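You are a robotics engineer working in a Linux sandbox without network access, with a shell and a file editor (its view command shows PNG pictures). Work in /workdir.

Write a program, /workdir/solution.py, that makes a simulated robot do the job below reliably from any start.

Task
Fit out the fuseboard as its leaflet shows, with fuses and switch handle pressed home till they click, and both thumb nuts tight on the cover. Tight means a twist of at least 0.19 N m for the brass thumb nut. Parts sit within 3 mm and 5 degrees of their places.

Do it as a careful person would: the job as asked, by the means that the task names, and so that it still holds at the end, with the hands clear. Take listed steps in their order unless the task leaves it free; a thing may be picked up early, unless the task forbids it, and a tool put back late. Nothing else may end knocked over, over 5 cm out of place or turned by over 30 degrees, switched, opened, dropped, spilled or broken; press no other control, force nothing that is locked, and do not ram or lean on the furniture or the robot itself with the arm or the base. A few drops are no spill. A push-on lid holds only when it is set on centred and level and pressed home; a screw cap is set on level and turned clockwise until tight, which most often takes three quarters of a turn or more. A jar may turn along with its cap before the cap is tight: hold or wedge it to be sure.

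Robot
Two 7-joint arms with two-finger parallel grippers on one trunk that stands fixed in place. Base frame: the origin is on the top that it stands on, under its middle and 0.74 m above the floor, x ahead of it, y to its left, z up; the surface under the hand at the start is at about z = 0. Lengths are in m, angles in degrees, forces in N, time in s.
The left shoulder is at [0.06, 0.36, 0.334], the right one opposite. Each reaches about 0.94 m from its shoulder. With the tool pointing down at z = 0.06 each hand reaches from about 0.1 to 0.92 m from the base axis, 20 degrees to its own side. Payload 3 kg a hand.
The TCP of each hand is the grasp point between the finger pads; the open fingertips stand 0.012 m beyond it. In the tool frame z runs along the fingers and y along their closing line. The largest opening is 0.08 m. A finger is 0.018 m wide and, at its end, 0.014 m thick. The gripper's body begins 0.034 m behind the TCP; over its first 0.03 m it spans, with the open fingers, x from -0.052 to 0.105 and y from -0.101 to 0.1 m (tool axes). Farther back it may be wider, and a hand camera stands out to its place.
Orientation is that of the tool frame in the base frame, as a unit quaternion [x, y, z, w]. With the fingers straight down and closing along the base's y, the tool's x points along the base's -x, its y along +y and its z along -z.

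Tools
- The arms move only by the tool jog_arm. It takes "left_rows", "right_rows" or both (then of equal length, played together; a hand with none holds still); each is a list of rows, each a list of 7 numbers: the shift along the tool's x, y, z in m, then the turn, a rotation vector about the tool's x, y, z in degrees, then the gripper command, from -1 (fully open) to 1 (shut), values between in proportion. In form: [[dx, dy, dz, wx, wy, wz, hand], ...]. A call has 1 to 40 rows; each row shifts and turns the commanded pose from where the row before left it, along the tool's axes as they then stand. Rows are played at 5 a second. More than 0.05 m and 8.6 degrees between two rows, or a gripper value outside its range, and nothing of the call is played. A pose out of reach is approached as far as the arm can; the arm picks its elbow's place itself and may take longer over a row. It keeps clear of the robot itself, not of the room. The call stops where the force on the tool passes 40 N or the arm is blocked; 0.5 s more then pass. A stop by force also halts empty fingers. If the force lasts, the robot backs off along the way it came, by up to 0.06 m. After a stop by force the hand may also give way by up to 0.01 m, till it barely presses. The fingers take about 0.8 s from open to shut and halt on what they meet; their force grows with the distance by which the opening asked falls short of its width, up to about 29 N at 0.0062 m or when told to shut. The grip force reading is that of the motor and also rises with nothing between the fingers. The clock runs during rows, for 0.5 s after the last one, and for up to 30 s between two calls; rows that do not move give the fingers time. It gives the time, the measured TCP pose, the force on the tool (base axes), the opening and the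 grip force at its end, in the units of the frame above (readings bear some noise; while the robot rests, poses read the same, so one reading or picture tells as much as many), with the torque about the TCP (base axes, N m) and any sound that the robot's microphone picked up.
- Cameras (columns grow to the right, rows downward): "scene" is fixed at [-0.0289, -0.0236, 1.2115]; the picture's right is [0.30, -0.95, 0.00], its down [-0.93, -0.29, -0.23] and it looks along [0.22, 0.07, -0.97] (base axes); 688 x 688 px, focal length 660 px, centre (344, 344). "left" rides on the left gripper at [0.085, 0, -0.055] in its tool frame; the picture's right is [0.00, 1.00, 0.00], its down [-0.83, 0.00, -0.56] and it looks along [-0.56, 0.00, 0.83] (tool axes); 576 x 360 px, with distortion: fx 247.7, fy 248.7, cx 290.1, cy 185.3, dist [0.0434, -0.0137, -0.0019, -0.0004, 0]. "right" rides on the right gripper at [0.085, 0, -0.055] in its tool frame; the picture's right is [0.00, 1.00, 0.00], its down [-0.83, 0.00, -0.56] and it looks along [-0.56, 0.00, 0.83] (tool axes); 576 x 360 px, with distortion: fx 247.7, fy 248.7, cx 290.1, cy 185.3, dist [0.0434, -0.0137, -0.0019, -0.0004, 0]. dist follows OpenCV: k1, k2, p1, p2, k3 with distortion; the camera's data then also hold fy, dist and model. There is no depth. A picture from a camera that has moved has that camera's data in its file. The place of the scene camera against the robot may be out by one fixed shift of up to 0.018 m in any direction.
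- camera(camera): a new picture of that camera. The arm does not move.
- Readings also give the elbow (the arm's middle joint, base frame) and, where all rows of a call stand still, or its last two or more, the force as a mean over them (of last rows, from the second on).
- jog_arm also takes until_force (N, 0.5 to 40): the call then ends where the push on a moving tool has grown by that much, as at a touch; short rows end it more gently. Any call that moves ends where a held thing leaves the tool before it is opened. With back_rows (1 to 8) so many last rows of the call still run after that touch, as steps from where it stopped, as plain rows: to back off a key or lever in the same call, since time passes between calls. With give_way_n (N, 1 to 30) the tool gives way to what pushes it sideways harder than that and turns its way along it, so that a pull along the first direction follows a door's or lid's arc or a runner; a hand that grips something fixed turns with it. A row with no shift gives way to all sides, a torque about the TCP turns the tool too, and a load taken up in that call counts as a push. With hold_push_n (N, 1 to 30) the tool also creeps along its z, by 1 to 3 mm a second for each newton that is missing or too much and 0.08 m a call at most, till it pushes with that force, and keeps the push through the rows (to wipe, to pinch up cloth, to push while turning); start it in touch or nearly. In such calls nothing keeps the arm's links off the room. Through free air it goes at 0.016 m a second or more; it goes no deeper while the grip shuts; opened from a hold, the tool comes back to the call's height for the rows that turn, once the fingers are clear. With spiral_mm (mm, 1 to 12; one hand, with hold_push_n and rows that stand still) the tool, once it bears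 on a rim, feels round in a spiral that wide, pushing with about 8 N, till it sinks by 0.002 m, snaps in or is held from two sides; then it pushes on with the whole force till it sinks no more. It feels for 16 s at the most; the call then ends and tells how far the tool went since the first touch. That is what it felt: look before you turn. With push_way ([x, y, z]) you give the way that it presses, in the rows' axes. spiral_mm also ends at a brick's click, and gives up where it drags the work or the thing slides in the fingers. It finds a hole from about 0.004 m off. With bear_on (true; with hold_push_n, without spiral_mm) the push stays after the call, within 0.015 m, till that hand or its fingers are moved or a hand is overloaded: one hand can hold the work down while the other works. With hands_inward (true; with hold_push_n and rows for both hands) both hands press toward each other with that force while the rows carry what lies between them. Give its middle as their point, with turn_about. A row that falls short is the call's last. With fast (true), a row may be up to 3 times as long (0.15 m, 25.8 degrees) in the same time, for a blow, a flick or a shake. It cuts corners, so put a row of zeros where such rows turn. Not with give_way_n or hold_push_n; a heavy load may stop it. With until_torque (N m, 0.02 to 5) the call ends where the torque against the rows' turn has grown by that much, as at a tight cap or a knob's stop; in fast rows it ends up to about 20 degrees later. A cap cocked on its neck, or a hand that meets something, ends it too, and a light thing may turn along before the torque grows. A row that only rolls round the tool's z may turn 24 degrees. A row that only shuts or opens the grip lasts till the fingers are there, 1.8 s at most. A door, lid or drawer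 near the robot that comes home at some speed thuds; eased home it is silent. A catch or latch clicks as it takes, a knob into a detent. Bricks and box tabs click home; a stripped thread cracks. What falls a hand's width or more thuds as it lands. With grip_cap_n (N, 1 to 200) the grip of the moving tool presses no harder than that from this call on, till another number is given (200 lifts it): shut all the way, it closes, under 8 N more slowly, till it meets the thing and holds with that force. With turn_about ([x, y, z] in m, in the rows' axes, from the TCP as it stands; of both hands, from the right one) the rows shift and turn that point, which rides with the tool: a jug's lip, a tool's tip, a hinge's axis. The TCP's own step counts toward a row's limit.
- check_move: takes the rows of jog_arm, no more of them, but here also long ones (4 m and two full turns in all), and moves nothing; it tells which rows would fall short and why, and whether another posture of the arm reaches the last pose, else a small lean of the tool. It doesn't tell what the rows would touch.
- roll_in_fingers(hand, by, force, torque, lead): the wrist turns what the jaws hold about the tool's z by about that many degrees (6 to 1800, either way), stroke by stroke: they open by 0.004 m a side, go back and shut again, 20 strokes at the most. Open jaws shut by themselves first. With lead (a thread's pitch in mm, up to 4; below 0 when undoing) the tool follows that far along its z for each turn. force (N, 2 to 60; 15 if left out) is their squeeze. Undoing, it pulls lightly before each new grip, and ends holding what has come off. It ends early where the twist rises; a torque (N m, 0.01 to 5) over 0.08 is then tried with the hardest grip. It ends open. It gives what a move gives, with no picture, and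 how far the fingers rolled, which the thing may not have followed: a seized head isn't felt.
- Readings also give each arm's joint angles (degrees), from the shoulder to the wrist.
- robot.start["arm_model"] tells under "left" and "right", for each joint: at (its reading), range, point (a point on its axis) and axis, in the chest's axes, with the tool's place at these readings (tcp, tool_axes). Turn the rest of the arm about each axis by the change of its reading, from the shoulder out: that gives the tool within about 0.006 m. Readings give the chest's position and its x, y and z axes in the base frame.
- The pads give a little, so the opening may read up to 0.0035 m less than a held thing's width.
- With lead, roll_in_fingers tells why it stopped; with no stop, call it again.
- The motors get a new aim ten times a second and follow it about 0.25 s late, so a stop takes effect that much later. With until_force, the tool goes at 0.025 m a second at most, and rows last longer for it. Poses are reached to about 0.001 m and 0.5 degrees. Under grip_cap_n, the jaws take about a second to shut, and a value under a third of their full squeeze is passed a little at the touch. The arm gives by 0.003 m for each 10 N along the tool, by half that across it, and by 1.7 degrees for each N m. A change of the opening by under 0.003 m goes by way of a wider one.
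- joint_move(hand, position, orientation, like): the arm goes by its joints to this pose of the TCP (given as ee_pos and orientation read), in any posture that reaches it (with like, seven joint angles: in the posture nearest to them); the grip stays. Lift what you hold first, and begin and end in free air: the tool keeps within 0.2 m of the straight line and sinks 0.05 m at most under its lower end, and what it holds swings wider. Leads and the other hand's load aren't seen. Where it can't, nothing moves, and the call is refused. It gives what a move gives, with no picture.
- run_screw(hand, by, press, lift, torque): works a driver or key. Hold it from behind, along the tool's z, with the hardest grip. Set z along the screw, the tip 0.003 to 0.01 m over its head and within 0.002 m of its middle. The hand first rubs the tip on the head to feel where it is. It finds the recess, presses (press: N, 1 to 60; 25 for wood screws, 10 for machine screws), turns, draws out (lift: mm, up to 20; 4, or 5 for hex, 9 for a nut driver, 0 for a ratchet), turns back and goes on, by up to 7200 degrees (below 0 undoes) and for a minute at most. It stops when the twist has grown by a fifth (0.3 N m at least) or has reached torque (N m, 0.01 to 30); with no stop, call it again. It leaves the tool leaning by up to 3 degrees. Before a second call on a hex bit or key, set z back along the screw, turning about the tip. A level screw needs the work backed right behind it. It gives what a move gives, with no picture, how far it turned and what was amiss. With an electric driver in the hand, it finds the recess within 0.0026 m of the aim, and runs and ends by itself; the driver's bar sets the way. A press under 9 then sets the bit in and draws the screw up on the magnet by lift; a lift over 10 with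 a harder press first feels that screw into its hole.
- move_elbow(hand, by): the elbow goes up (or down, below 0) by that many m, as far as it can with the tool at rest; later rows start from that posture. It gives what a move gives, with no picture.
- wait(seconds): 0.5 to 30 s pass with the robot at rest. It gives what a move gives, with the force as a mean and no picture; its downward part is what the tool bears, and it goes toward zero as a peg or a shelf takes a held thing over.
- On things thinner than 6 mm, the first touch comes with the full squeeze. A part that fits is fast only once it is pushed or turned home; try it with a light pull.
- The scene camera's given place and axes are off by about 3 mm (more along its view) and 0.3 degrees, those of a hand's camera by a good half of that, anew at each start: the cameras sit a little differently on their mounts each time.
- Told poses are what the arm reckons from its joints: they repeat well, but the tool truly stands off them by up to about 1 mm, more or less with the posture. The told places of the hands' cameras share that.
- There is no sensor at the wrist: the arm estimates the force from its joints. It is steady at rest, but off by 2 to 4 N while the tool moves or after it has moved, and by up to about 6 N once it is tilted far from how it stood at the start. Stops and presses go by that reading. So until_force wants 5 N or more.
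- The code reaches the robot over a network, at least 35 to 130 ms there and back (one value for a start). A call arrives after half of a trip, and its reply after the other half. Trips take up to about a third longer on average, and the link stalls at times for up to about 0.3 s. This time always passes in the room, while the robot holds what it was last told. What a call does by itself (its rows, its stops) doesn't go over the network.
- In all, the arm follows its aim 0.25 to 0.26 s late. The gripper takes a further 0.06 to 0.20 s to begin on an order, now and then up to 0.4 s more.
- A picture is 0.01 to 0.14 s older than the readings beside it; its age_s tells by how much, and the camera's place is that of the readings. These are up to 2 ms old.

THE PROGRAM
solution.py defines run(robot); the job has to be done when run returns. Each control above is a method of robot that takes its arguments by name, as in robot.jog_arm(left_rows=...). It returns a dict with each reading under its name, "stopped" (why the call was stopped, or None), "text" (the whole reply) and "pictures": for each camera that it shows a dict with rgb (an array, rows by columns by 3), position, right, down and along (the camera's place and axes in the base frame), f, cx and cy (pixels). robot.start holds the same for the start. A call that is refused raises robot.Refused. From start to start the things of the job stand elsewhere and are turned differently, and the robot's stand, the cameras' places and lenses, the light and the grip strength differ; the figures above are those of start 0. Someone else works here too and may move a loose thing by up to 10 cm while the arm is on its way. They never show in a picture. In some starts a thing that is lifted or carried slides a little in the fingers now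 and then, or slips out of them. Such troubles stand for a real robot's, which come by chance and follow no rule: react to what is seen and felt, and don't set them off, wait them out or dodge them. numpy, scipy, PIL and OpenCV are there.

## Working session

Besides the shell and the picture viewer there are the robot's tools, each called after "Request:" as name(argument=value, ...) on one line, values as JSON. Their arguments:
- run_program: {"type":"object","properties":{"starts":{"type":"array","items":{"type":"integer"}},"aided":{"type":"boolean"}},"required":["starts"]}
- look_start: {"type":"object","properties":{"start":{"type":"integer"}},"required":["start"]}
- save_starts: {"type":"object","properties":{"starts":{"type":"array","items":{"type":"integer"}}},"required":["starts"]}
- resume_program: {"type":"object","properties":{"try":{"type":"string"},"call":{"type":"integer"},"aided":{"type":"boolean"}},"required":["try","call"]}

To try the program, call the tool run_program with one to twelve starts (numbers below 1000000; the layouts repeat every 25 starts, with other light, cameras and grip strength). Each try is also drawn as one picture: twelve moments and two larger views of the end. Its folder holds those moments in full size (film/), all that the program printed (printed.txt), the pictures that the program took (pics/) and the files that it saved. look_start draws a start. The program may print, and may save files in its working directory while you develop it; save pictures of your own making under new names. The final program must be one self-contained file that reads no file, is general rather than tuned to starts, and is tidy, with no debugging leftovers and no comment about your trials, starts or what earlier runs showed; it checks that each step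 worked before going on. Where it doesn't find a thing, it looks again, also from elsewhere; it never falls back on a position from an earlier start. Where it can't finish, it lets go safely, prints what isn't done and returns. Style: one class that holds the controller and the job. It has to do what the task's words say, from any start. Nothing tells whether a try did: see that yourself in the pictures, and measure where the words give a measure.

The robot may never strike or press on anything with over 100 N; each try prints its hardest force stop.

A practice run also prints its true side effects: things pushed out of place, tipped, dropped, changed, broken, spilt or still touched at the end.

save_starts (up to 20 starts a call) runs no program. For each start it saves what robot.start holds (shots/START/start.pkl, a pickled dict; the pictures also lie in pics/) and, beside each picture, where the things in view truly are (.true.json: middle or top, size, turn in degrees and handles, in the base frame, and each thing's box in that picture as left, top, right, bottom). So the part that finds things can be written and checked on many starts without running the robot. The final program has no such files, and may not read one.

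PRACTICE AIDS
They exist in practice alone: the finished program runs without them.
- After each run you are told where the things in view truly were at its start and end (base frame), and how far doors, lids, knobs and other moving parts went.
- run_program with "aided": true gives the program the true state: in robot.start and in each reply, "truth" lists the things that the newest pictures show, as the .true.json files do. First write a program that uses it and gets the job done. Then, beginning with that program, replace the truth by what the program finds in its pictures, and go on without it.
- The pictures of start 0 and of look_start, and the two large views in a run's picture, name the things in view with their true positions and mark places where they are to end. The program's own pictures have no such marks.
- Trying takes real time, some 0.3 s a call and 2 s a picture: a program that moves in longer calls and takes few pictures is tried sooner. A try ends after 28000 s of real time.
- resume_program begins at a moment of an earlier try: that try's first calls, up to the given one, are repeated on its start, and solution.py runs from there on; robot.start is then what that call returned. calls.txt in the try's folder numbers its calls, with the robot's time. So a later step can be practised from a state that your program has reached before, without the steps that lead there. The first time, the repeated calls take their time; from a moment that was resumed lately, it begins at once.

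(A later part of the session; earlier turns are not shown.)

```bash
cd /workdir; python dev/sum.py 016_start8 | cut -c1-900; grep "ST " runs/016_start8/log.txt | sed 's/^ *ST //' | awk '/^---/{printf "\n%s",$0;next}{printf " | %s",$0}' | sed 's/  */ /g; s/ at / /g; s/\[ /[/g; s/ \]/]/g; s/| free \([^]]*\]\) dF \[[^]]*\]/\1/' | cut -c1-380 | head -16
```

```text
#37 t78 carrier blue -78: r0 h.77 b.57 h.79 b.51 STOP#61( stopped in row 3 (right hand): it sank ) h.73 b.51 <snap> <pop> h.71 b.52 <snap> <pop> h.72 b.50 STOP#79( stopped in row 3 (right hand): it sank ) h.80 b.52 h.78 b.51 STOP#91( stopped in row 3 (right hand): it sank ) h.75 b.55 STOP#97( stopped in row 3 (right hand): it sank ) h.76 b.54 h.76 b.57 press_home-FAIL#109 h.77 b.56 press_home-FAIL#117 h.77 b.56 press_home-FAIL#125 h.77 b.56 press_home-FAIL#133 h.78 b.56 press_home-FAIL#141 h.79 b.54 press_home-FAIL#149 h.72 b.54 press_home-FAIL#157 h.74 b.57 press_home-FAIL#165 insert-FAIL#167 h.73 b.56 h.74 b.57 STOP#175( stopped in row 3 (right hand): it sank ) h.72 b.56 STOP#181( stopped in row 3 (right hand): it sank ) h.71 b.57 STOP#187( stopped in row 3 (right hand): it sank ) h.71 b.56 STOP#193( stopped in row 3 (right hand): it sank ) h.71 b.57 STOP#199( stopped in row 3 (right h
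#492 t827 handle orange 130: r0 h.74 b.50 h.77 b.42 <snap> <pop> h.78 b.40 <snap> <pop> h.78 b.42 <snap> <pop> h.77 b.41 <snap> <pop> h.78 b.41 <snap> <pop> h.78 b.42 <snap> <pop> h.78 b.42 <snap> <pop> h.75 b.49 h.78 b.43 <snap> b.45 s.88
#565 t916

--- carrier (0, 0) [-0.6 -0.2 10.2] | touch [-0.8 -0.1 7.1] dF [0.7 -1.1 -0.4] | spiral 10.3s [0.9 0.6 2.8] dF [1.8 -0.6 -1.6] | ['the right tool went since the first touch: [0.0007, -0.0016, -0.0031]', 'stopped in row 3 (right hand): it sank and bears again, or is held from two sides; the commanded pose is now the measured one']
--- carrier (2.5, 0) [1.4 -0.3 10.5] | touch [1.3 -0.1 7.6] dF [-0.3 -0.7 1.1] | spiral 11.9s [0.8 0.1 1.2] dF [-1.9 0.4 0.8] snap | ['the right tool went since the first touch: [0.0002, 0.0001, -0.0048]', 'heard: snap', 'stopped in row 3 (right hand): it sank and bears again, or is held from two sides; the commanded pose is now the measured one'] | sounds ['snap']
--- carrier (-2.5, 0) [-2.3 0.2 9.5] | touch [-2.9 0.5 8.] dF [0. 0.3 -0.3] | spiral 12.4s [0.1 1.2 0.5] dF [-0.4 -0.3 0.1] snap | ['the right tool went since the first touch: [0.0011, -0.0029, -0.0077]', 'heard: snap', 'stopped in row 3 (right hand): it sank and bears again, or is held from two sides; the commanded pose is now the measured one'] | sounds ['pop', 'snap']
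--- carrier (0, 2) [-0.6 0.9 10.4] | touch [-0.7 1. 6.9] dF [0.5 0.9 -0.7] | spiral 8.6s [-1.1 1.9 3.9] dF [1. 3.4 -2.1] | ['the right tool went since the first touch: [0.0006, 0.0005, -0.0029]', 'stopped in row 3 (right hand): it sank and bears again, or is held from two sides; the commanded pose is now the measured one'] | sounds ['pop']
--- carrier (0, -2) [0.1 -2. 10.] | touch [0.1 -3.8 4.1] dF [0.2 -4. 1.] | spiral 16.0s [4.2 -14.3 -1.7] dF [-2.4 2.7 6.] | ['the right tool went since the first touch: [-0.0097, -0.0052, -0.0006]']
--- carrier (2, 2) [1.7 0.3 7.2] | touch [0.7 0.5 5.8] dF [-1.8 0.4 -4.6] | spiral 9.6s [1.2 1.1 2.7] dF [-0.9 -0.4 -4.4] | ['the right tool went since the first touch: [0.0008, 0.0, -0.0031]', 'stopped in row 3 (right hand): it sank and bears again, or is held from two sides; the commanded pose is now the measured one']
--- carrier (-3.5, 0) [-4.4 -0.4 9.9] | touch [-4.6 -0.3 8.2] dF [-0. -0.3 0.4] | spiral 6.5s [-10.2 -0.1 -2.7] dF [-0.4 -1.8 0.5] | ['the right tool went since the first touch: [-0.0004, 0.0056, -0.0109]', 'stopped in row 3 (right hand): it sank and bears again, or is held from two sides; the commanded pose is now the measured one']
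--- carrier (0, 0) [-0.1 -0.1 10.] | touch [-0.8 -0.2 6.4] dF [1.3 -0.9 4.] | spiral 8.3s [1.7 -0.2 3.9] dF [-0.8 0.2 1.4] | ['the right tool went since the first touch: [0.0004, -0.0023, -0.0024]', 'stopped in row 3 (right hand): it sank and bears again, or is held from two sides; the commanded pose is now the measured one']
--- carrier (2.5, 0) [2.1 0.3 9.6] | touch [1.7 0.1 6.5] dF [0.4 -0.1 0.1] | spiral 7.7s [-0.9 0.1 3.3] dF [0.5 0.6 0.4] | ['the right tool went since the first touch: [-0.0001, 0.0023, -0.0025]', 'stopped in row 3 (right hand): it sank and bears again, or is held from two sides; the commanded pose is now the measured one']
--- carrier (-2.5, 0) [-2.6 -0. 9.6] | touch [-1.8 -0.3 6.7] dF [0.5 0.6 -0.1] | spiral 11.0s [1.1 0.7 3.3] dF [0.9 0. 0.] | ['the right tool went since the first touch: [0.0011, -0.0031, -0.0032]', 'stopped in row 3 (right hand): it sank and bears again, or is held from two sides; the commanded pose is now the measured one']
--- carrier (0, 2) [-0.3 1.1 9.9] | touch [-0.7 1.2 7.2] dF [-1.3 0.8 -0.6] | spiral 5.5s [1.4 0. 4.8] dF [-0.8 2.9 0.] | ['the right tool went since the first touch: [-0.0008, -0.0024, -0.0013]', 'stopped in row 3 (right hand): it sank and bears again, or is held from two sides; the commanded pose is now the measured one']
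--- carrier (0, -2) [-0.1 -0.8 9.6] | touch [-0.4 -0.5 6.5] dF [-1.2 1.9 0.1] | spiral 7.7s [1. 0.6 4.3] dF [-0.9 -0.5 0.2] | ['the right tool went since the first touch: [0.0009, -0.0013, -0.0018]', 'stopped in row 3 (right hand): it sank and bears again, or is held from two sides; the commanded pose is now the measured one']
--- carrier (2, 2) [1.6 1.6 9.2] | touch [1.3 1.1 6.2] dF [-0. -0.3 0.2] | spiral 9.1s [-1.1 1.5 3.2] dF [0.9 -1.9 0.1] | ['the right tool went since the first touch: [0.0004, 0.002, -0.0025]', 'stopped in row 3 (right hand): it sank and bears again, or is held from two sides; the commanded pose is now the measured one']
--- carrier (-3.5, 0) [-3.4 -0.1 9.6] | touch [-4. 0.3 8.2] dF [0.1 -0.9 0.5] | spiral 13.2s [1.6 1. 1.5] dF [-0.7 -0.4 0.6] | ['the right tool went since the first touch: [0.0012, -0.0054, -0.0069]', 'stopped in row 3 (right hand): it sank and bears again, or is held from two sides; the commanded pose is now the measured one']
--- carrier (0, 0) [-0.3 0.2 10.2] | touch [-0.8 0.4 6.9] dF [0.9 -1.1 3.3] | spiral 13.4s [0.1 0.2 1.6] dF [1.6 -1. -1.1] snap | ['the right tool went since the first touch: [0.0, -0.0013, -0.0052]', 'heard: snap', 'stopped in row 3 (right hand): it sank and bears again, or is held from two sides; the commanded pose is now the measured one'] | sounds ['snap']
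```

```bash
cd /workdir; python dev/sum.py 016_start8 100 133 150 | grep -v measure_board | cut -c1-135; python dev/sum.py 016_start0 208 230 150| grep -v measure_board
```

```text
< measure_load <ns>  hold (-2.4 0.3 36.4 y-89.8 l176.0) score 0.76 TRUE err [-0.3 -1.  -0.5] yaw -87.0 tilt 0 z [0.149 0.188]
#102 t248 r 4  (326.8 225.8 119.2 y3.6 l176.0) F [-0.7 0.3 1.9] Tz -0.04 w17.3
< measure_load <ns>  hold (-2.4 0.3 36.4 y-89.8 l176.0) score 0.76 TRUE err [ 0.  -0.5  0.2] yaw -87.0 tilt 0 z [0.083 0.122]
#104 t249 r 1  (327.3 225.3 112.6 y3.4 l176.1) F [-0.2 0.3 1.6] Tz -0.02 w17.3
> press_home right (327.1 225.3 99.5 y3.5 l175.9) True
#105 t251 r 5 uf14 (327.5 226.2 106.1 y3.6 l175.9) F [0.7 -1.9 8.5] Tz -0.07 w17.3
#106 t252 r 1  (327.5 226.2 106.1 y3.6 l175.9) F [0.7 -1.8 8.4] Tz -0.06 w17.3
#107 t253 r 1  (327.6 226.2 106.0 y3.6 l176.0) F [-2.0 -2.6 11.4] Tz -0.14 w17.3
#108 t253 r 1  (327.5 226.2 105.9 y3.4 l175.9) F [-0.9 -5.3 15.7] Tz -0.13 w17.3
#109 t254 r 1  (327.6 226.2 105.8 y3.5 l176.0) F [-3.2 -7.8 18.3] Tz -0.18 w17.3
< press_home False
#110 t255 r 3  (327.6 225.4 118.5 y3.4 l176.1) F [0.9 -0.3 0.4] Tz -0.11 w17.3
< measure_load <ns>  hold (-2.4 0.3 36.4 y-89.8 l176.0) score 0.77 TRUE err [-0.2 -0.9  0.5] yaw -87.0 tilt 0 z [0.082 0.121]
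#112 t256 r 1  (327.2 225.5 111.8 y3.4 l176.1) F [0.3 -0.7 1.3] Tz -0.01 w17.3
> press_home right (327.3 225.1 99.2 y3.5 l175.9) True
#113 t258 r 5 uf14 (327.5 226.3 106.0 y3.6 l176.0) F [-1.2 -1.3 8.7] Tz -0.14 w17.3
#114 t259 r 1  (327.5 226.3 106.0 y3.6 l176.0) F [-1.4 -1.3 8.7] Tz -0.16 w17.3
#115 t260 r 1  (327.5 226.3 105.8 y3.6 l176.0) F [-2.0 -3.0 11.8] Tz -0.18 w17.3
#116 t261 r 2  (327.6 226.2 105.6 y3.6 l176.0) F [-2.7 -4.7 15.9] Tz -0.19 w17.3
#117 t262 r 1  (327.3 226.0 105.3 y3.6 l176.1) F [-3.3 -5.7 18.0] Tz -0.19 w17.3
< press_home False
#118 t263 r 3  (327.6 225.5 118.2 y3.4 l176.0) F [0.8 -0.1 0.3] Tz -0.08 w17.3
< measure_load <ns>  hold (-2.4 0.3 36.4 y-89.8 l176.0) score 0.77 TRUE err [-0.2 -0.8  0.2] yaw -87.0 tilt 0 z [0.082 0.121]
#120 t264 r 1  (327.2 224.5 112.4 y3.4 l176.1) F [-0.5 -0.1 1.0] Tz -0.03 w17.3
> press_home right (327.3 224.1 99.2 y3.5 l175.9) True
#121 t266 r 6 uf14 (327.3 225.3 105.2 y3.4 l176.1) F [-2.0 -2.7 9.3] Tz 0.0 w17.3
#122 t266 r 1  (327.3 225.3 105.2 y3.4 l176.1) F [-1.9 -2.4 8.8] Tz -0.03 w17.3
#123 t267 r 1  (327.2 225.3 104.4 y3.4 l176.1) F [-2.9 -1.9 11.4] Tz 0.01 w17.3
#124 t268 r 2  (327.4 225.4 103.7 y3.4 l176.1) F [-3.4 -4.1 15.3] Tz -0.04 w17.3
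#125 t269 r 1  (327.3 225.2 101.4 y3.4 l176.1) F [-2.7 -3.1 13.5] Tz -0.12 w17.3
< press_home False
#126 t270 r 3  (327.3 224.3 118.3 y3.4 l176.1) F [0.4 0.7 1.9] Tz -0.11 w17.3
< measure_load <ns>  hold (-2.4 0.3 36.4 y-89.8 l176.0) score 0.77 TRUE err [ 0.5 -1.1  0.3] yaw -87.0 tilt 0 z [0.082 0.121]
#128 t271 r 1  (326.3 227.0 112.6 y3.4 l176.1) F [0.5 -0.6 3.4] Tz -0.03 w17.3
> press_home right (326.8 226.2 99.5 y3.6 l175.9) True
#129 t273 r 5 uf14 (326.8 226.5 106.2 y3.6 l176.1) F [-1.0 -3.4 9.7] Tz 0.0 w17.3
#130 t274 r 1  (326.8 226.5 106.1 y3.6 l176.1) F [-1.4 -4.3 11.6] Tz -0.01 w17.3
#131 t274 r 1  (326.8 226.5 106.1 y3.6 l176.1) F [-1.7 -5.4 13.8] Tz -0.01 w17.3
#132 t275 r 1  (326.9 226.5 105.9 y3.5 l176.1) F [-2.4 -7.2 17.4] Tz -0.03 w17.3
#133 t276 r 1  (326.9 226.4 105.7 y3.5 l176.1) F [-2.9 -8.3 19.4] Tz -0.02 w17.3
< press_home False
#208 t296 r 1  (284.5 158.1 113.8 y-121.4 l179.6) F [3.0 -0.9 0.4] Tz -0.1 w40.4
> press_home right (284.0 158.0 100.4 y-121.4 l179.8) True
#209 t298 r 6 uf14 (284.5 158.4 106.4 y-121.4 l179.7) F [3.1 -1.4 6.7] Tz 0.02 w40.4
#210 t299 r 1  (284.5 158.4 106.4 y-121.4 l179.7) F [3.0 -1.9 7.5] Tz 0.05 w40.4
#211 t300 r 1  (284.6 158.4 106.0 y-121.4 l179.7) F [2.8 -4.2 12.8] Tz -0.03 w40.4
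#212 t300 r 2  (284.6 158.5 105.9 y-121.4 l179.8) F [2.0 -5.8 16.8] Tz -0.1 w40.4
#213 t301 r 1  (284.5 158.4 105.8 y-121.4 l179.8) F [0.9 -7.2 19.6] Tz -0.13 w40.4
< press_home False
#214 t302 r 3  (283.9 158.0 120.0 y-121.4 l179.6) F [1.2 0.4 0.0] Tz 0.16 w40.4
< measure_load <ns>  hold (-0.1 -0.0 37.7 y-180.0 l179.8) score 0.87 TRUE err [-0.2  0.  -0.3] yaw -121.0 tilt 0 z [0.082 0.121]
#216 t304 r 1  (284.2 157.7 113.8 y-121.4 l179.6) F [1.5 -1.2 -0.1] Tz 0.09 w40.4
> press_home right (284.2 158.1 100.3 y-121.4 l179.8) True
#217 t305 r 5 uf14 (284.7 158.3 106.5 y-121.4 l179.6) F [-0.3 -1.1 6.2] Tz -0.02 w40.4
#218 t306 r 1  (284.7 158.3 106.3 y-121.5 l179.7) F [1.8 -0.9 6.7] Tz -0.09 w40.4
#219 t307 r 2  (284.7 158.4 106.0 y-121.4 l179.7) F [1.5 -4.4 12.1] Tz -0.02 w40.4
#220 t308 r 2  (284.7 158.6 105.9 y-121.4 l179.7) F [-1.9 -6.6 16.7] Tz -0.05 w40.4
#221 t309 r 1  (284.7 158.6 105.8 y-121.5 l179.7) F [0.0 -6.9 19.1] Tz -0.04 w40.4
< press_home False
#222 t310 r 3  (284.6 158.0 119.4 y-121.4 l179.6) F [1.5 1.1 -1.4] Tz -0.1 w40.4
< measure_load <ns>  hold (-0.1 -0.0 37.7 y-180.0 l179.8) score 0.86 TRUE err [0.5 0.  0.1] yaw -121.0 tilt 0 z [0.082 0.121]
#224 t311 r 1  (283.8 157.3 113.6 y-121.4 l179.6) F [0.6 -0.9 -0.5] Tz 0.0 w40.4
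> press_home right (283.5 157.1 100.5 y-121.4 l179.8) True
#225 t313 r 5 uf14 (284.2 157.4 106.7 y-121.4 l179.7) F [2.2 -0.2 5.6] Tz 0.32 w40.4
#226 t314 r 1  (284.2 157.4 106.6 y-121.4 l179.7) F [1.9 -0.5 6.8] Tz 0.25 w40.4
#227 t314 r 1  (284.3 157.9 105.7 y-121.4 l179.7) F [2.4 -2.1 10.7] Tz 0.13 w40.4
#228 t315 r 2  (284.6 157.9 104.6 y-121.4 l179.7) F [0.7 -2.3 14.0] Tz 0.26 w40.4
#229 t316 r 2  (284.5 158.1 101.6 y-121.4 l179.6) F [2.0 -0.4 10.9] Tz 0.06 w40.4 HEARD snap
< press_home True
#230 t317 r 1  (284.5 158.1 101.5 y-121.4 l179.6) F [1.9 0.2 2.2] Tz 0.15 w40.4
```

```bash
cd /workdir; python dev/sum.py 016_start3;  grep -A400 "> tighten\|take_hold" runs/016_start3/log.txt | grep -v "camera\|measure\|obs <" | grep -v "^ *[<>] \(plan\|fetch\|way\|ins\|press\|is_s\)" | sed 's/^ *//; s/jog_a //; s/, / /g' | awk '/^\[-?[0-9]/{t=$0;next} /^NUT/{print "   ",t,substr($0,1,100);t="";next} {print substr($0,1,210)}' | grep -v "^#.* [lr] 3  " | sed -n '1,28p;52,150p' | cut -c1-190
```

```text
#37 t80 cover brown -30: r0 h.45 b.35 h.48 b.34 b.63 s.36
#63 t147 nut brass -140: r0 h.42 b.53 h.41 b.49 b.52 s.84 b.51
#131 t334 nut brass 80: r0 STOP#133( stopped (right hand): the force on the ) NOTRAVEL#133 fetch-FAIL#133 r0 NOTRAVEL#134 fetch-FAIL#134 r0 LOST#140(white carrier) h.53 b.54 h.55 b.57 b.54 s.77 b.48 STOP#181( stopped in row 4 (left hand): the torqu) STOP#186( stopped in row 4 (left hand): the torqu) STOP#191( stopped in row 9 (left hand): the torqu) STOP#196( stopped in row 7 (left hand): the torqu)
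#258 t504
> take_hold_of_nut <brass nut (338.0 119.8 114.3 y7.1 l0.0) 0.84>
#87 t174 r 1  (337.6 120.4 184.5 y-83.2 l179.5) F [-0.8 -1.7 -1.1] Tz -0.05 w35.5
#88 t175 joint r   (338.0 120.1 189.7 y-90.1 l179.8) F [-1.2 -0.7 -0.8] Tz -0.12 w35.5
< take_hold_of_nut [right <way (338.0 119.8 129.8 y-90.0 l180.0)>]  
#90 t176 r 2  (337.9 120.6 160.0 y-90.0 l179.8) F [-1.8 0.4 0.6] Tz 0.07 w35.5
#92 t178 r 4  (337.5 119.9 129.9 y-90.0 l179.8) F [-0.4 -1.5 -0.5] Tz 0.09 w35.5
[("right joints allow a turn about the tool's z of" [180.0 -220.0])] [58.5 19.0 1.4 126.4 -0.6 34.7 -29.6]
#93 t245 roll_ r   (338.1 119.2 126.4 y109.5 l179.6) F [-1.2 -1.0 -0.9] Tz 0.02 w38.5
['clock: 245.3' 'fingers rolled: 1060.0' 'strokes: 7']
     NUT [([0.338 0.119 0.118] -121.0 [0.111 0.125])]
#95 t311 roll_ r   (337.7 119.5 123.7 y109.0 l179.5) F [-1.1 -1.2 -0.6] Tz 0.11 w38.5
['clock: 311.2' 'fingers rolled: 900.0' 'strokes: 6']
     NUT [([0.337 0.119 0.116] 57.0 [0.109 0.123])]
     NUT [([0.337 0.119 0.116] 57.0 [0.109 0.123])]
#98 t313 r 2  (337.7 119.4 123.6 y113.0 l179.6) F [-1.8 0.7 -1.0] Tz -0.05 w36.2
#99 t314 r 2  (337.8 119.4 123.7 y109.3 l179.5) F [-0.3 0.7 -0.3] Tz 0.07 w36.2
#100 t315 r 1  (337.5 119.3 123.7 y109.3 l179.5) F [-2.6 -0.1 -0.3] Tz 0.08 w23.8
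    [-0.15 0.07 -0.01] 39.9 NUT [([0.337 0.119 0.116] 53.0 [0.109 0.123])]
    [0.04 -0.37 0.06] 40.3 NUT [([0.337 0.119 0.116] 50.0 [0.109 0.123])]
    [0.04 -0.23 0.09] 40.1 NUT [([0.337 0.119 0.116] 47.0 [0.108 0.123])]
    [0.01 -0.06 -0.01] 39.9 NUT [([0.337 0.119 0.115] 44.0 [0.108 0.123])]
    [0.07 -0.05 -0.09] 39.5 NUT [([0.337 0.119 0.115] 41.0 [0.108 0.122])]
    [-0.08 -0.07 -0.01] 39.9 NUT [([0.337 0.119 0.115] 37.0 [0.108 0.122])]
    [-0.2 -0.32 0.0] 39.5 NUT [([0.337 0.119 0.115] 34.0 [0.108 0.122])]
    [-0.11 -0.17 -0.03] 39.8 NUT [([0.337 0.119 0.115] 31.0 [0.108 0.122])]
    [-0.13 -0.21 0.04] 40.2 NUT [([0.337 0.119 0.115] 26.0 [0.108 0.122])]
    [0.0 -0.1 -0.06] 39.8 NUT [([0.337 0.119 0.115] 24.0 [0.108 0.122])]
    [0.04 -0.05 -0.11] 40.2 NUT [([0.337 0.119 0.115] 24.0 [0.108 0.122])]
#153 t363 r 1  (251.8 -83.4 131.8 y-82.9 l179.8) F [-0.9 -0.5 -0.6] Tz 0.13 w23.5
#154 t364 r 1  (251.8 -83.4 131.7 y-82.9 l179.8) F [-0.7 -0.2 -1.1] Tz 0.12 w35.5
#155 t365 r 4  (252.4 -83.3 176.7 y-82.9 l179.9) F [-2.3 -0.9 -2.0] Tz -0.11 w35.5
#157 t366 r 2  (253.4 -82.6 185.0 y-83.5 l179.9) F [-1.6 -0.8 -0.8] Tz -0.05 w35.5
> take_hold_of_nut <brass nut (251.8 -82.6 114.3 y97.1 l0.0) 0.77>
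#158 t370 joint r   (438.0 -441.4 267.0 y-149.0 l179.4) F [-2.6 -0.7 0.1] Tz -0.14 w35.5
#159 t372 joint r   (127.4 -766.6 360.9 y144.3 l179.9) F [-0.4 1.2 -0.8] Tz 0.03 w35.5
#160 t374 l 1  (127.7 765.8 360.4 y-144.3 l179.9) F [-1.8 -0.8 1.1] Tz 0.14 w36.0
#161 t376 joint l   (513.8 414.8 279.8 y138.1 l179.8) F [-1.7 -0.8 1.2] Tz -0.02 w36.0
#162 t379 joint l   (251.3 -82.6 189.7 y60.0 l179.9) F [-1.8 2.5 2.3] Tz 0.14 w36.0
< take_hold_of_nut [left <way (251.8 -82.6 129.8 y60.0 l180.0)>]  
#164 t380 l 2  (251.7 -82.8 160.3 y60.0 l179.9) F [-2.6 0.3 0.8] Tz 0.05 w36.0
#166 t382 l 4  (251.4 -81.7 129.8 y60.0 l179.9) F [-1.3 1.3 1.3] Tz 0.05 w36.0
[("left joints allow a turn about the tool's z of" [200.0 -180.0])] [55.3 9.8 10.8 141.1 -3.5 29.2 -51.0]
#167 t384 l 7  (251.4 -81.6 129.6 y-131.6 l179.9) F [-3.1 0.8 2.7] Tz -0.07 w36.0
#168 t385 l 1  (251.7 -82.1 129.8 y-132.2 l179.7) F [-0.5 -1.6 3.2] Tz -0.01 w24.0
#169 t387 l 9  (250.3 -83.3 129.2 y11.8 l179.7) F [-3.8 -2.7 0.3] Tz -0.06 w23.8
[("left joints allow a turn about the tool's z of" [150.0 -220.0])] [46.4 10.5 19.5 141.0 -6.6 29.2 -96.8]
#170 t389 l 1  (251.1 -82.2 129.1 y12.0 l179.7) F [-1.1 0.4 0.6] Tz -0.08 w35.7
#171 t391 l 9  (251.1 -82.4 128.8 y-131.7 l179.9) F [-2.8 1.3 0.9] Tz 0.04 w35.7
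#172 t392 l 1  (251.5 -82.6 128.9 y-131.8 l179.8) F [-1.4 0.2 2.0] Tz 0.11 w24.0
#173 t394 l 9  (250.0 -83.3 128.3 y11.4 l179.9) F [-6.2 -4.9 1.9] Tz -0.04 w24.0
[("left joints allow a turn about the tool's z of" [150.0 -220.0])] [49.7 10.4 16.4 140.9 -5.8 29.3 -97.7]
#174 t396 l 1  (250.0 -83.3 128.3 y11.3 l179.8) F [-2.0 -0.9 2.1] Tz -0.05 w36.0
#175 t399 l 9  (251.1 -82.3 128.2 y-131.7 l179.9) F [-0.9 0.3 0.7] Tz -0.03 w36.0
#176 t400 l 1  (251.9 -82.0 128.1 y-131.8 l179.9) F [0.3 0.3 1.9] Tz 0.01 w24.0
#177 t402 l 9  (249.6 -83.6 127.7 y11.4 l180.0) F [-6.7 -1.5 2.8] Tz -0.17 w23.8
[("left joints allow a turn about the tool's z of" [150.0 -230.0])] [51.4 10.4 14.8 141.0 -5.4 29.0 -97.9]
#178 t404 l 1  (249.7 -83.6 127.7 y11.3 l179.9) F [-2.6 -0.7 1.6] Tz -0.21 w35.7
#179 t407 l 9  (250.8 -82.5 127.5 y-131.6 l179.9) F [-2.7 2.0 1.2] Tz -0.03 w35.7
#180 t408 l 1  (252.0 -82.2 127.3 y-131.7 l179.8) F [-0.5 0.8 2.1] Tz 0.01 w23.5
[("left joints allow a turn about the tool's z of" [280.0 -60.0])] [72.6 10.2 -5.8 141.0 2.3 28.7 61.3]
     NUT [([0.337 0.119 0.115] 24.0 [0.108 0.122])]
#183 t410 l 1  (252.4 -83.5 127.2 y176.3 l179.8) F [0.9 0.3 1.5] Tz 0.02 w35.5
#184 t413 l 9  (251.9 -84.0 127.8 y-86.7 l179.6) F [-1.0 0.5 0.8] Tz -0.1 w35.5
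#185 t414 l 1  (250.9 -83.8 127.9 y-86.8 l179.5) F [-4.3 -0.4 3.1] Tz -0.06 w23.5
[("left joints allow a turn about the tool's z of" [300.0 -60.0])] [141.1 33.9 -70.9 137.4 51.4 42.6 60.9]
     NUT [([0.337 0.119 0.115] 24.0 [0.108 0.122])]
#188 t417 l 1  (250.3 -83.7 127.6 y-150.8 l179.7) F [-0.4 1.3 0.6] Tz 0.01 w35.5
#189 t418 l 9  (249.4 -84.0 128.1 y-86.0 l179.8) F [-1.7 0.3 1.0] Tz -0.19 w35.5
#190 t419 l 1  (250.7 -83.5 126.9 y-86.6 l179.9) F [1.6 0.4 1.2] Tz -0.14 w23.8
[("left joints allow a turn about the tool's z of" [150.0 -200.0])] [117.9 16.1 -48.6 140.1 23.7 31.1 -65.5]
     NUT [([0.337 0.119 0.115] 24.0 [0.108 0.122])]
#193 t423 l 1  (250.7 -83.2 126.2 y64.6 l179.8) F [-2.1 0.1 0.9] Tz 0.1 w35.5
#194 t425 l 9  (250.6 -83.1 126.5 y-86.4 l179.8) F [-0.9 0.5 0.9] Tz -0.04 w35.5
#195 t426 l 1  (250.8 -83.0 126.5 y-86.6 l179.8) F [0.7 1.4 3.1] Tz -0.06 w23.5
[("left joints allow a turn about the tool's z of" [230.0 -130.0])] [131.4 23.2 -61.3 138.9 37.0 35.2 -0.5]
     NUT [([0.337 0.119 0.115] 24.0 [0.108 0.122])]
#198 t429 l 1  (250.9 -83.1 126.1 y138.9 l179.9) F [-2.1 0.4 2.0] Tz -0.05 w35.5
#199 t431 l 9  (250.6 -83.0 126.0 y-86.3 l179.7) F [-1.7 -0.2 2.2] Tz -0.08 w35.5
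#200 t432 l 1  (250.9 -83.1 126.2 y-86.4 l179.8) F [-0.7 0.8 2.3] Tz -0.1 w24.0
#201 t434 l 9  (251.0 -83.4 125.6 y57.4 l179.7) F [-0.9 -1.2 1.3] Tz -0.05 w24.0
[("left joints allow a turn about the tool's z of" [150.0 -210.0])] [116.6 16.0 -47.5 140.0 23.4 31.3 -72.6]
#202 t435 l 1  (251.0 -83.4 125.5 y57.5 l179.7) F [-2.0 -0.8 1.5] Tz -0.02 w36.0
#203 t438 l 9  (250.5 -83.7 125.3 y-86.5 l179.9) F [-2.2 0.2 0.9] Tz -0.15 w36.0
#204 t439 l 1  (250.9 -83.6 125.2 y-86.6 l179.9) F [-2.8 1.0 0.8] Tz -0.17 w23.8
#205 t441 l 9  (250.7 -83.3 124.6 y57.3 l179.9) F [-1.2 -0.3 1.3] Tz -0.04 w23.8
[("left joints allow a turn about the tool's z of" [150.0 -210.0])] [116.2 16.0 -47.0 140.2 22.8 30.7 -72.2]
#206 t443 l 1  (250.7 -83.3 124.5 y57.4 l179.9) F [-2.7 -0.1 1.5] Tz -0.04 w35.7
#207 t445 l 9  (250.8 -83.2 124.6 y-86.2 l179.8) F [-1.0 0.3 0.5] Tz -0.1 w35.7
#208 t446 l 1  (250.8 -83.2 124.5 y-86.7 l179.9) F [-0.3 1.0 3.2] Tz -0.02 w23.5
#209 t449 l 9  (250.8 -83.3 123.8 y57.2 l179.9) F [-1.3 2.0 1.2] Tz -0.12 w23.5
[("left joints allow a turn about the tool's z of" [150.0 -210.0])] [116.1 16.1 -46.9 140.1 23.6 30.8 -72.9]
#210 t450 l 1  (250.8 -83.2 123.8 y57.3 l179.9) F [-1.1 0.4 0.7] Tz -0.06 w35.5
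#211 t453 l 9  (250.5 -83.4 123.4 y-86.4 l179.9) F [-2.0 -0.2 1.7] Tz 0.08 w35.5
#212 t454 l 1  (250.9 -83.5 123.4 y-86.4 l179.7) F [-0.9 0.1 2.7] Tz 0.08 w23.5
#213 t457 l 9  (251.0 -83.0 122.7 y57.4 l179.8) F [-0.8 1.0 2.7] Tz 0.14 w23.5
[("left joints allow a turn about the tool's z of" [150.0 -210.0])] [116.2 16.3 -46.9 140.2 24.2 30.6 -73.3]
#214 t458 l 1  (251.0 -83.0 122.7 y57.4 l179.8) F [-1.7 0.4 1.1] Tz 0.19 w35.5
#215 t461 l 9  (250.7 -83.5 122.9 y-86.1 l179.9) F [-2.0 0.6 0.5] Tz 0.0 w35.5
#216 t462 l 1  (250.9 -83.5 122.9 y-86.8 l179.8) F [-2.3 -0.1 0.4] Tz 0.0 w23.8
#217 t464 l 9  (250.8 -83.3 122.2 y57.4 l179.9) F [-1.8 0.2 1.3] Tz -0.13 w23.5
[("left joints allow a turn about the tool's z of" [150.0 -210.0])] [115.6 16.3 -46.3 140.1 23.8 30.5 -72.8]
#218 t465 l 1  (250.7 -83.1 122.1 y57.4 l179.9) F [-1.5 -0.5 1.3] Tz -0.13 w35.5
#219 t468 l 9  (250.6 -83.1 122.1 y-86.1 l179.7) F [-3.0 0.8 1.6] Tz -0.06 w35.5
#220 t468 l 1  (250.7 -82.9 121.9 y-86.6 l179.7) F [-0.8 1.4 1.3] Tz -0.02 w35.5
     NUT [([0.337 0.119 0.115] 24.0 [0.108 0.122])]
#223 t470 l 2  (250.8 -82.9 121.9 y-86.6 l179.8) F [-2.2 1.5 0.6] Tz -0.02 w35.5
#224 t471 l 2  (250.6 -83.1 122.0 y-90.4 l179.8) F [-1.5 0.6 0.9] Tz 0.02 w35.5
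#225 t472 l 1  (250.7 -83.0 122.0 y-90.5 l179.8) F [-0.6 -0.1 2.6] Tz -0.05 w23.5
    [-0.07 -0.06 0.11] 40.0 NUT [([0.337 0.119 0.115] 24.0 [0.108 0.122])]
    [-0.01 0.32 -0.07] 39.8 NUT [([0.337 0.119 0.115] 24.0 [0.108 0.122])]
    [0.1 0.34 -0.03] 39.9 NUT [([0.337 0.119 0.115] 24.0 [0.108 0.122])]
    [-0.03 -0.15 -0.09] 39.8 NUT [([0.337 0.119 0.115] 24.0 [0.108 0.122])]
    [0.11 -0.07 -0.08] 39.5 NUT [([0.337 0.119 0.115] 24.0 [0.108 0.122])]
    [-0.11 0.11 0.1] 39.8 NUT [([0.337 0.119 0.115] 24.0 [0.108 0.122])]
    [0.21 0.0 0.15] 39.5 NUT [([0.337 0.119 0.115] 24.0 [0.108 0.122])]
    [-0.13 -0.23 0.34] 40.7 NUT [([0.337 0.119 0.115] 24.0 [0.108 0.122])]
    [-0.16 -0.15 0.29] 39.7 NUT [([0.337 0.119 0.115] 24.0 [0.108 0.122])]
    [0.32 0.12 0.22] 39.7 NUT [([0.337 0.119 0.115] 24.0 [0.108 0.122])]
    [-0.06 -0.08 0.14] 39.6 NUT [([0.337 0.119 0.115] 24.0 [0.108 0.122])]
    [0.03 -0.07 0.09] 40.3 NUT [([0.337 0.119 0.115] 24.0 [0.108 0.122])]
    [0.12 0.18 0.16] 40.2 NUT [([0.337 0.119 0.115] 24.0 [0.108 0.122])]
    [-0.08 -0.08 0.01] 39.7 NUT [([0.337 0.119 0.115] 24.0 [0.108 0.122])]
#254 t491 l 1  (250.6 -83.2 122.1 y-132.2 l179.9) F [-0.8 0.6 0.6] Tz -0.07 w36.0
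     NUT [([0.337 0.119 0.115] 24.0 [0.108 0.122])]
#256 t496 l 23  (251.9 -82.8 189.9 y59.4 l179.7) F [-1.8 -1.4 1.7] Tz -0.15 w36.0
> stand_clear
#257 t500 joint l   (512.9 398.2 257.8 y137.0 l171.5) F [0.4 -0.4 0.5] Tz -0.05 w36.0
```

```bash
cd /workdir; ls; wc -l src/*.py dev/*.py; cat build.py
```

```text
build.py
dev
pics
runs
shots
solution.py
src
start0
tmp
   275 src/a_head.py
   118 src/b_shapes.py
   240 src/c_see.py
   197 src/d_find.py
   683 src/e_class.py
    44 dev/base.py
     9 dev/data.py
    42 dev/e1.py
    65 dev/e2.py
    25 dev/e3.py
    76 dev/e4.py
    82 dev/e5.py
    82 dev/e6.py
    29 dev/geo.py
    28 dev/kin0.py
    64 dev/lib.py
   106 dev/measure.py
    30 dev/sum.py
   118 dev/tail.py
    30 dev/x_arm.py
    35 dev/x_fun.py
    39 dev/x_nut.py
  2417 total
"""build.py [dev [extra.py] [ckNNNN.pkl]]"""
import sys,glob,base64,zlib,re
s=''.join(open(f).read() for f in sorted(glob.glob('/workdir/src/*.py')))
if len(sys.argv)>1:
    s+=open('/workdir/dev/tail.py').read()
    for a in sys.argv[2:]:
        if a.endswith('.py'): s+='\n'+open(a).read()
        else: s+='\nBLOB=%r\nBLOB_N=%d\n'%(base64.b64encode(zlib.compress(open(a,'rb').read())),int(re.search(r'ck(\d+)',a)[1]))
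compile(s,'s','exec'); open('/workdir/solution.py','w').write(s); print(len(s.splitlines()),'lines')
```

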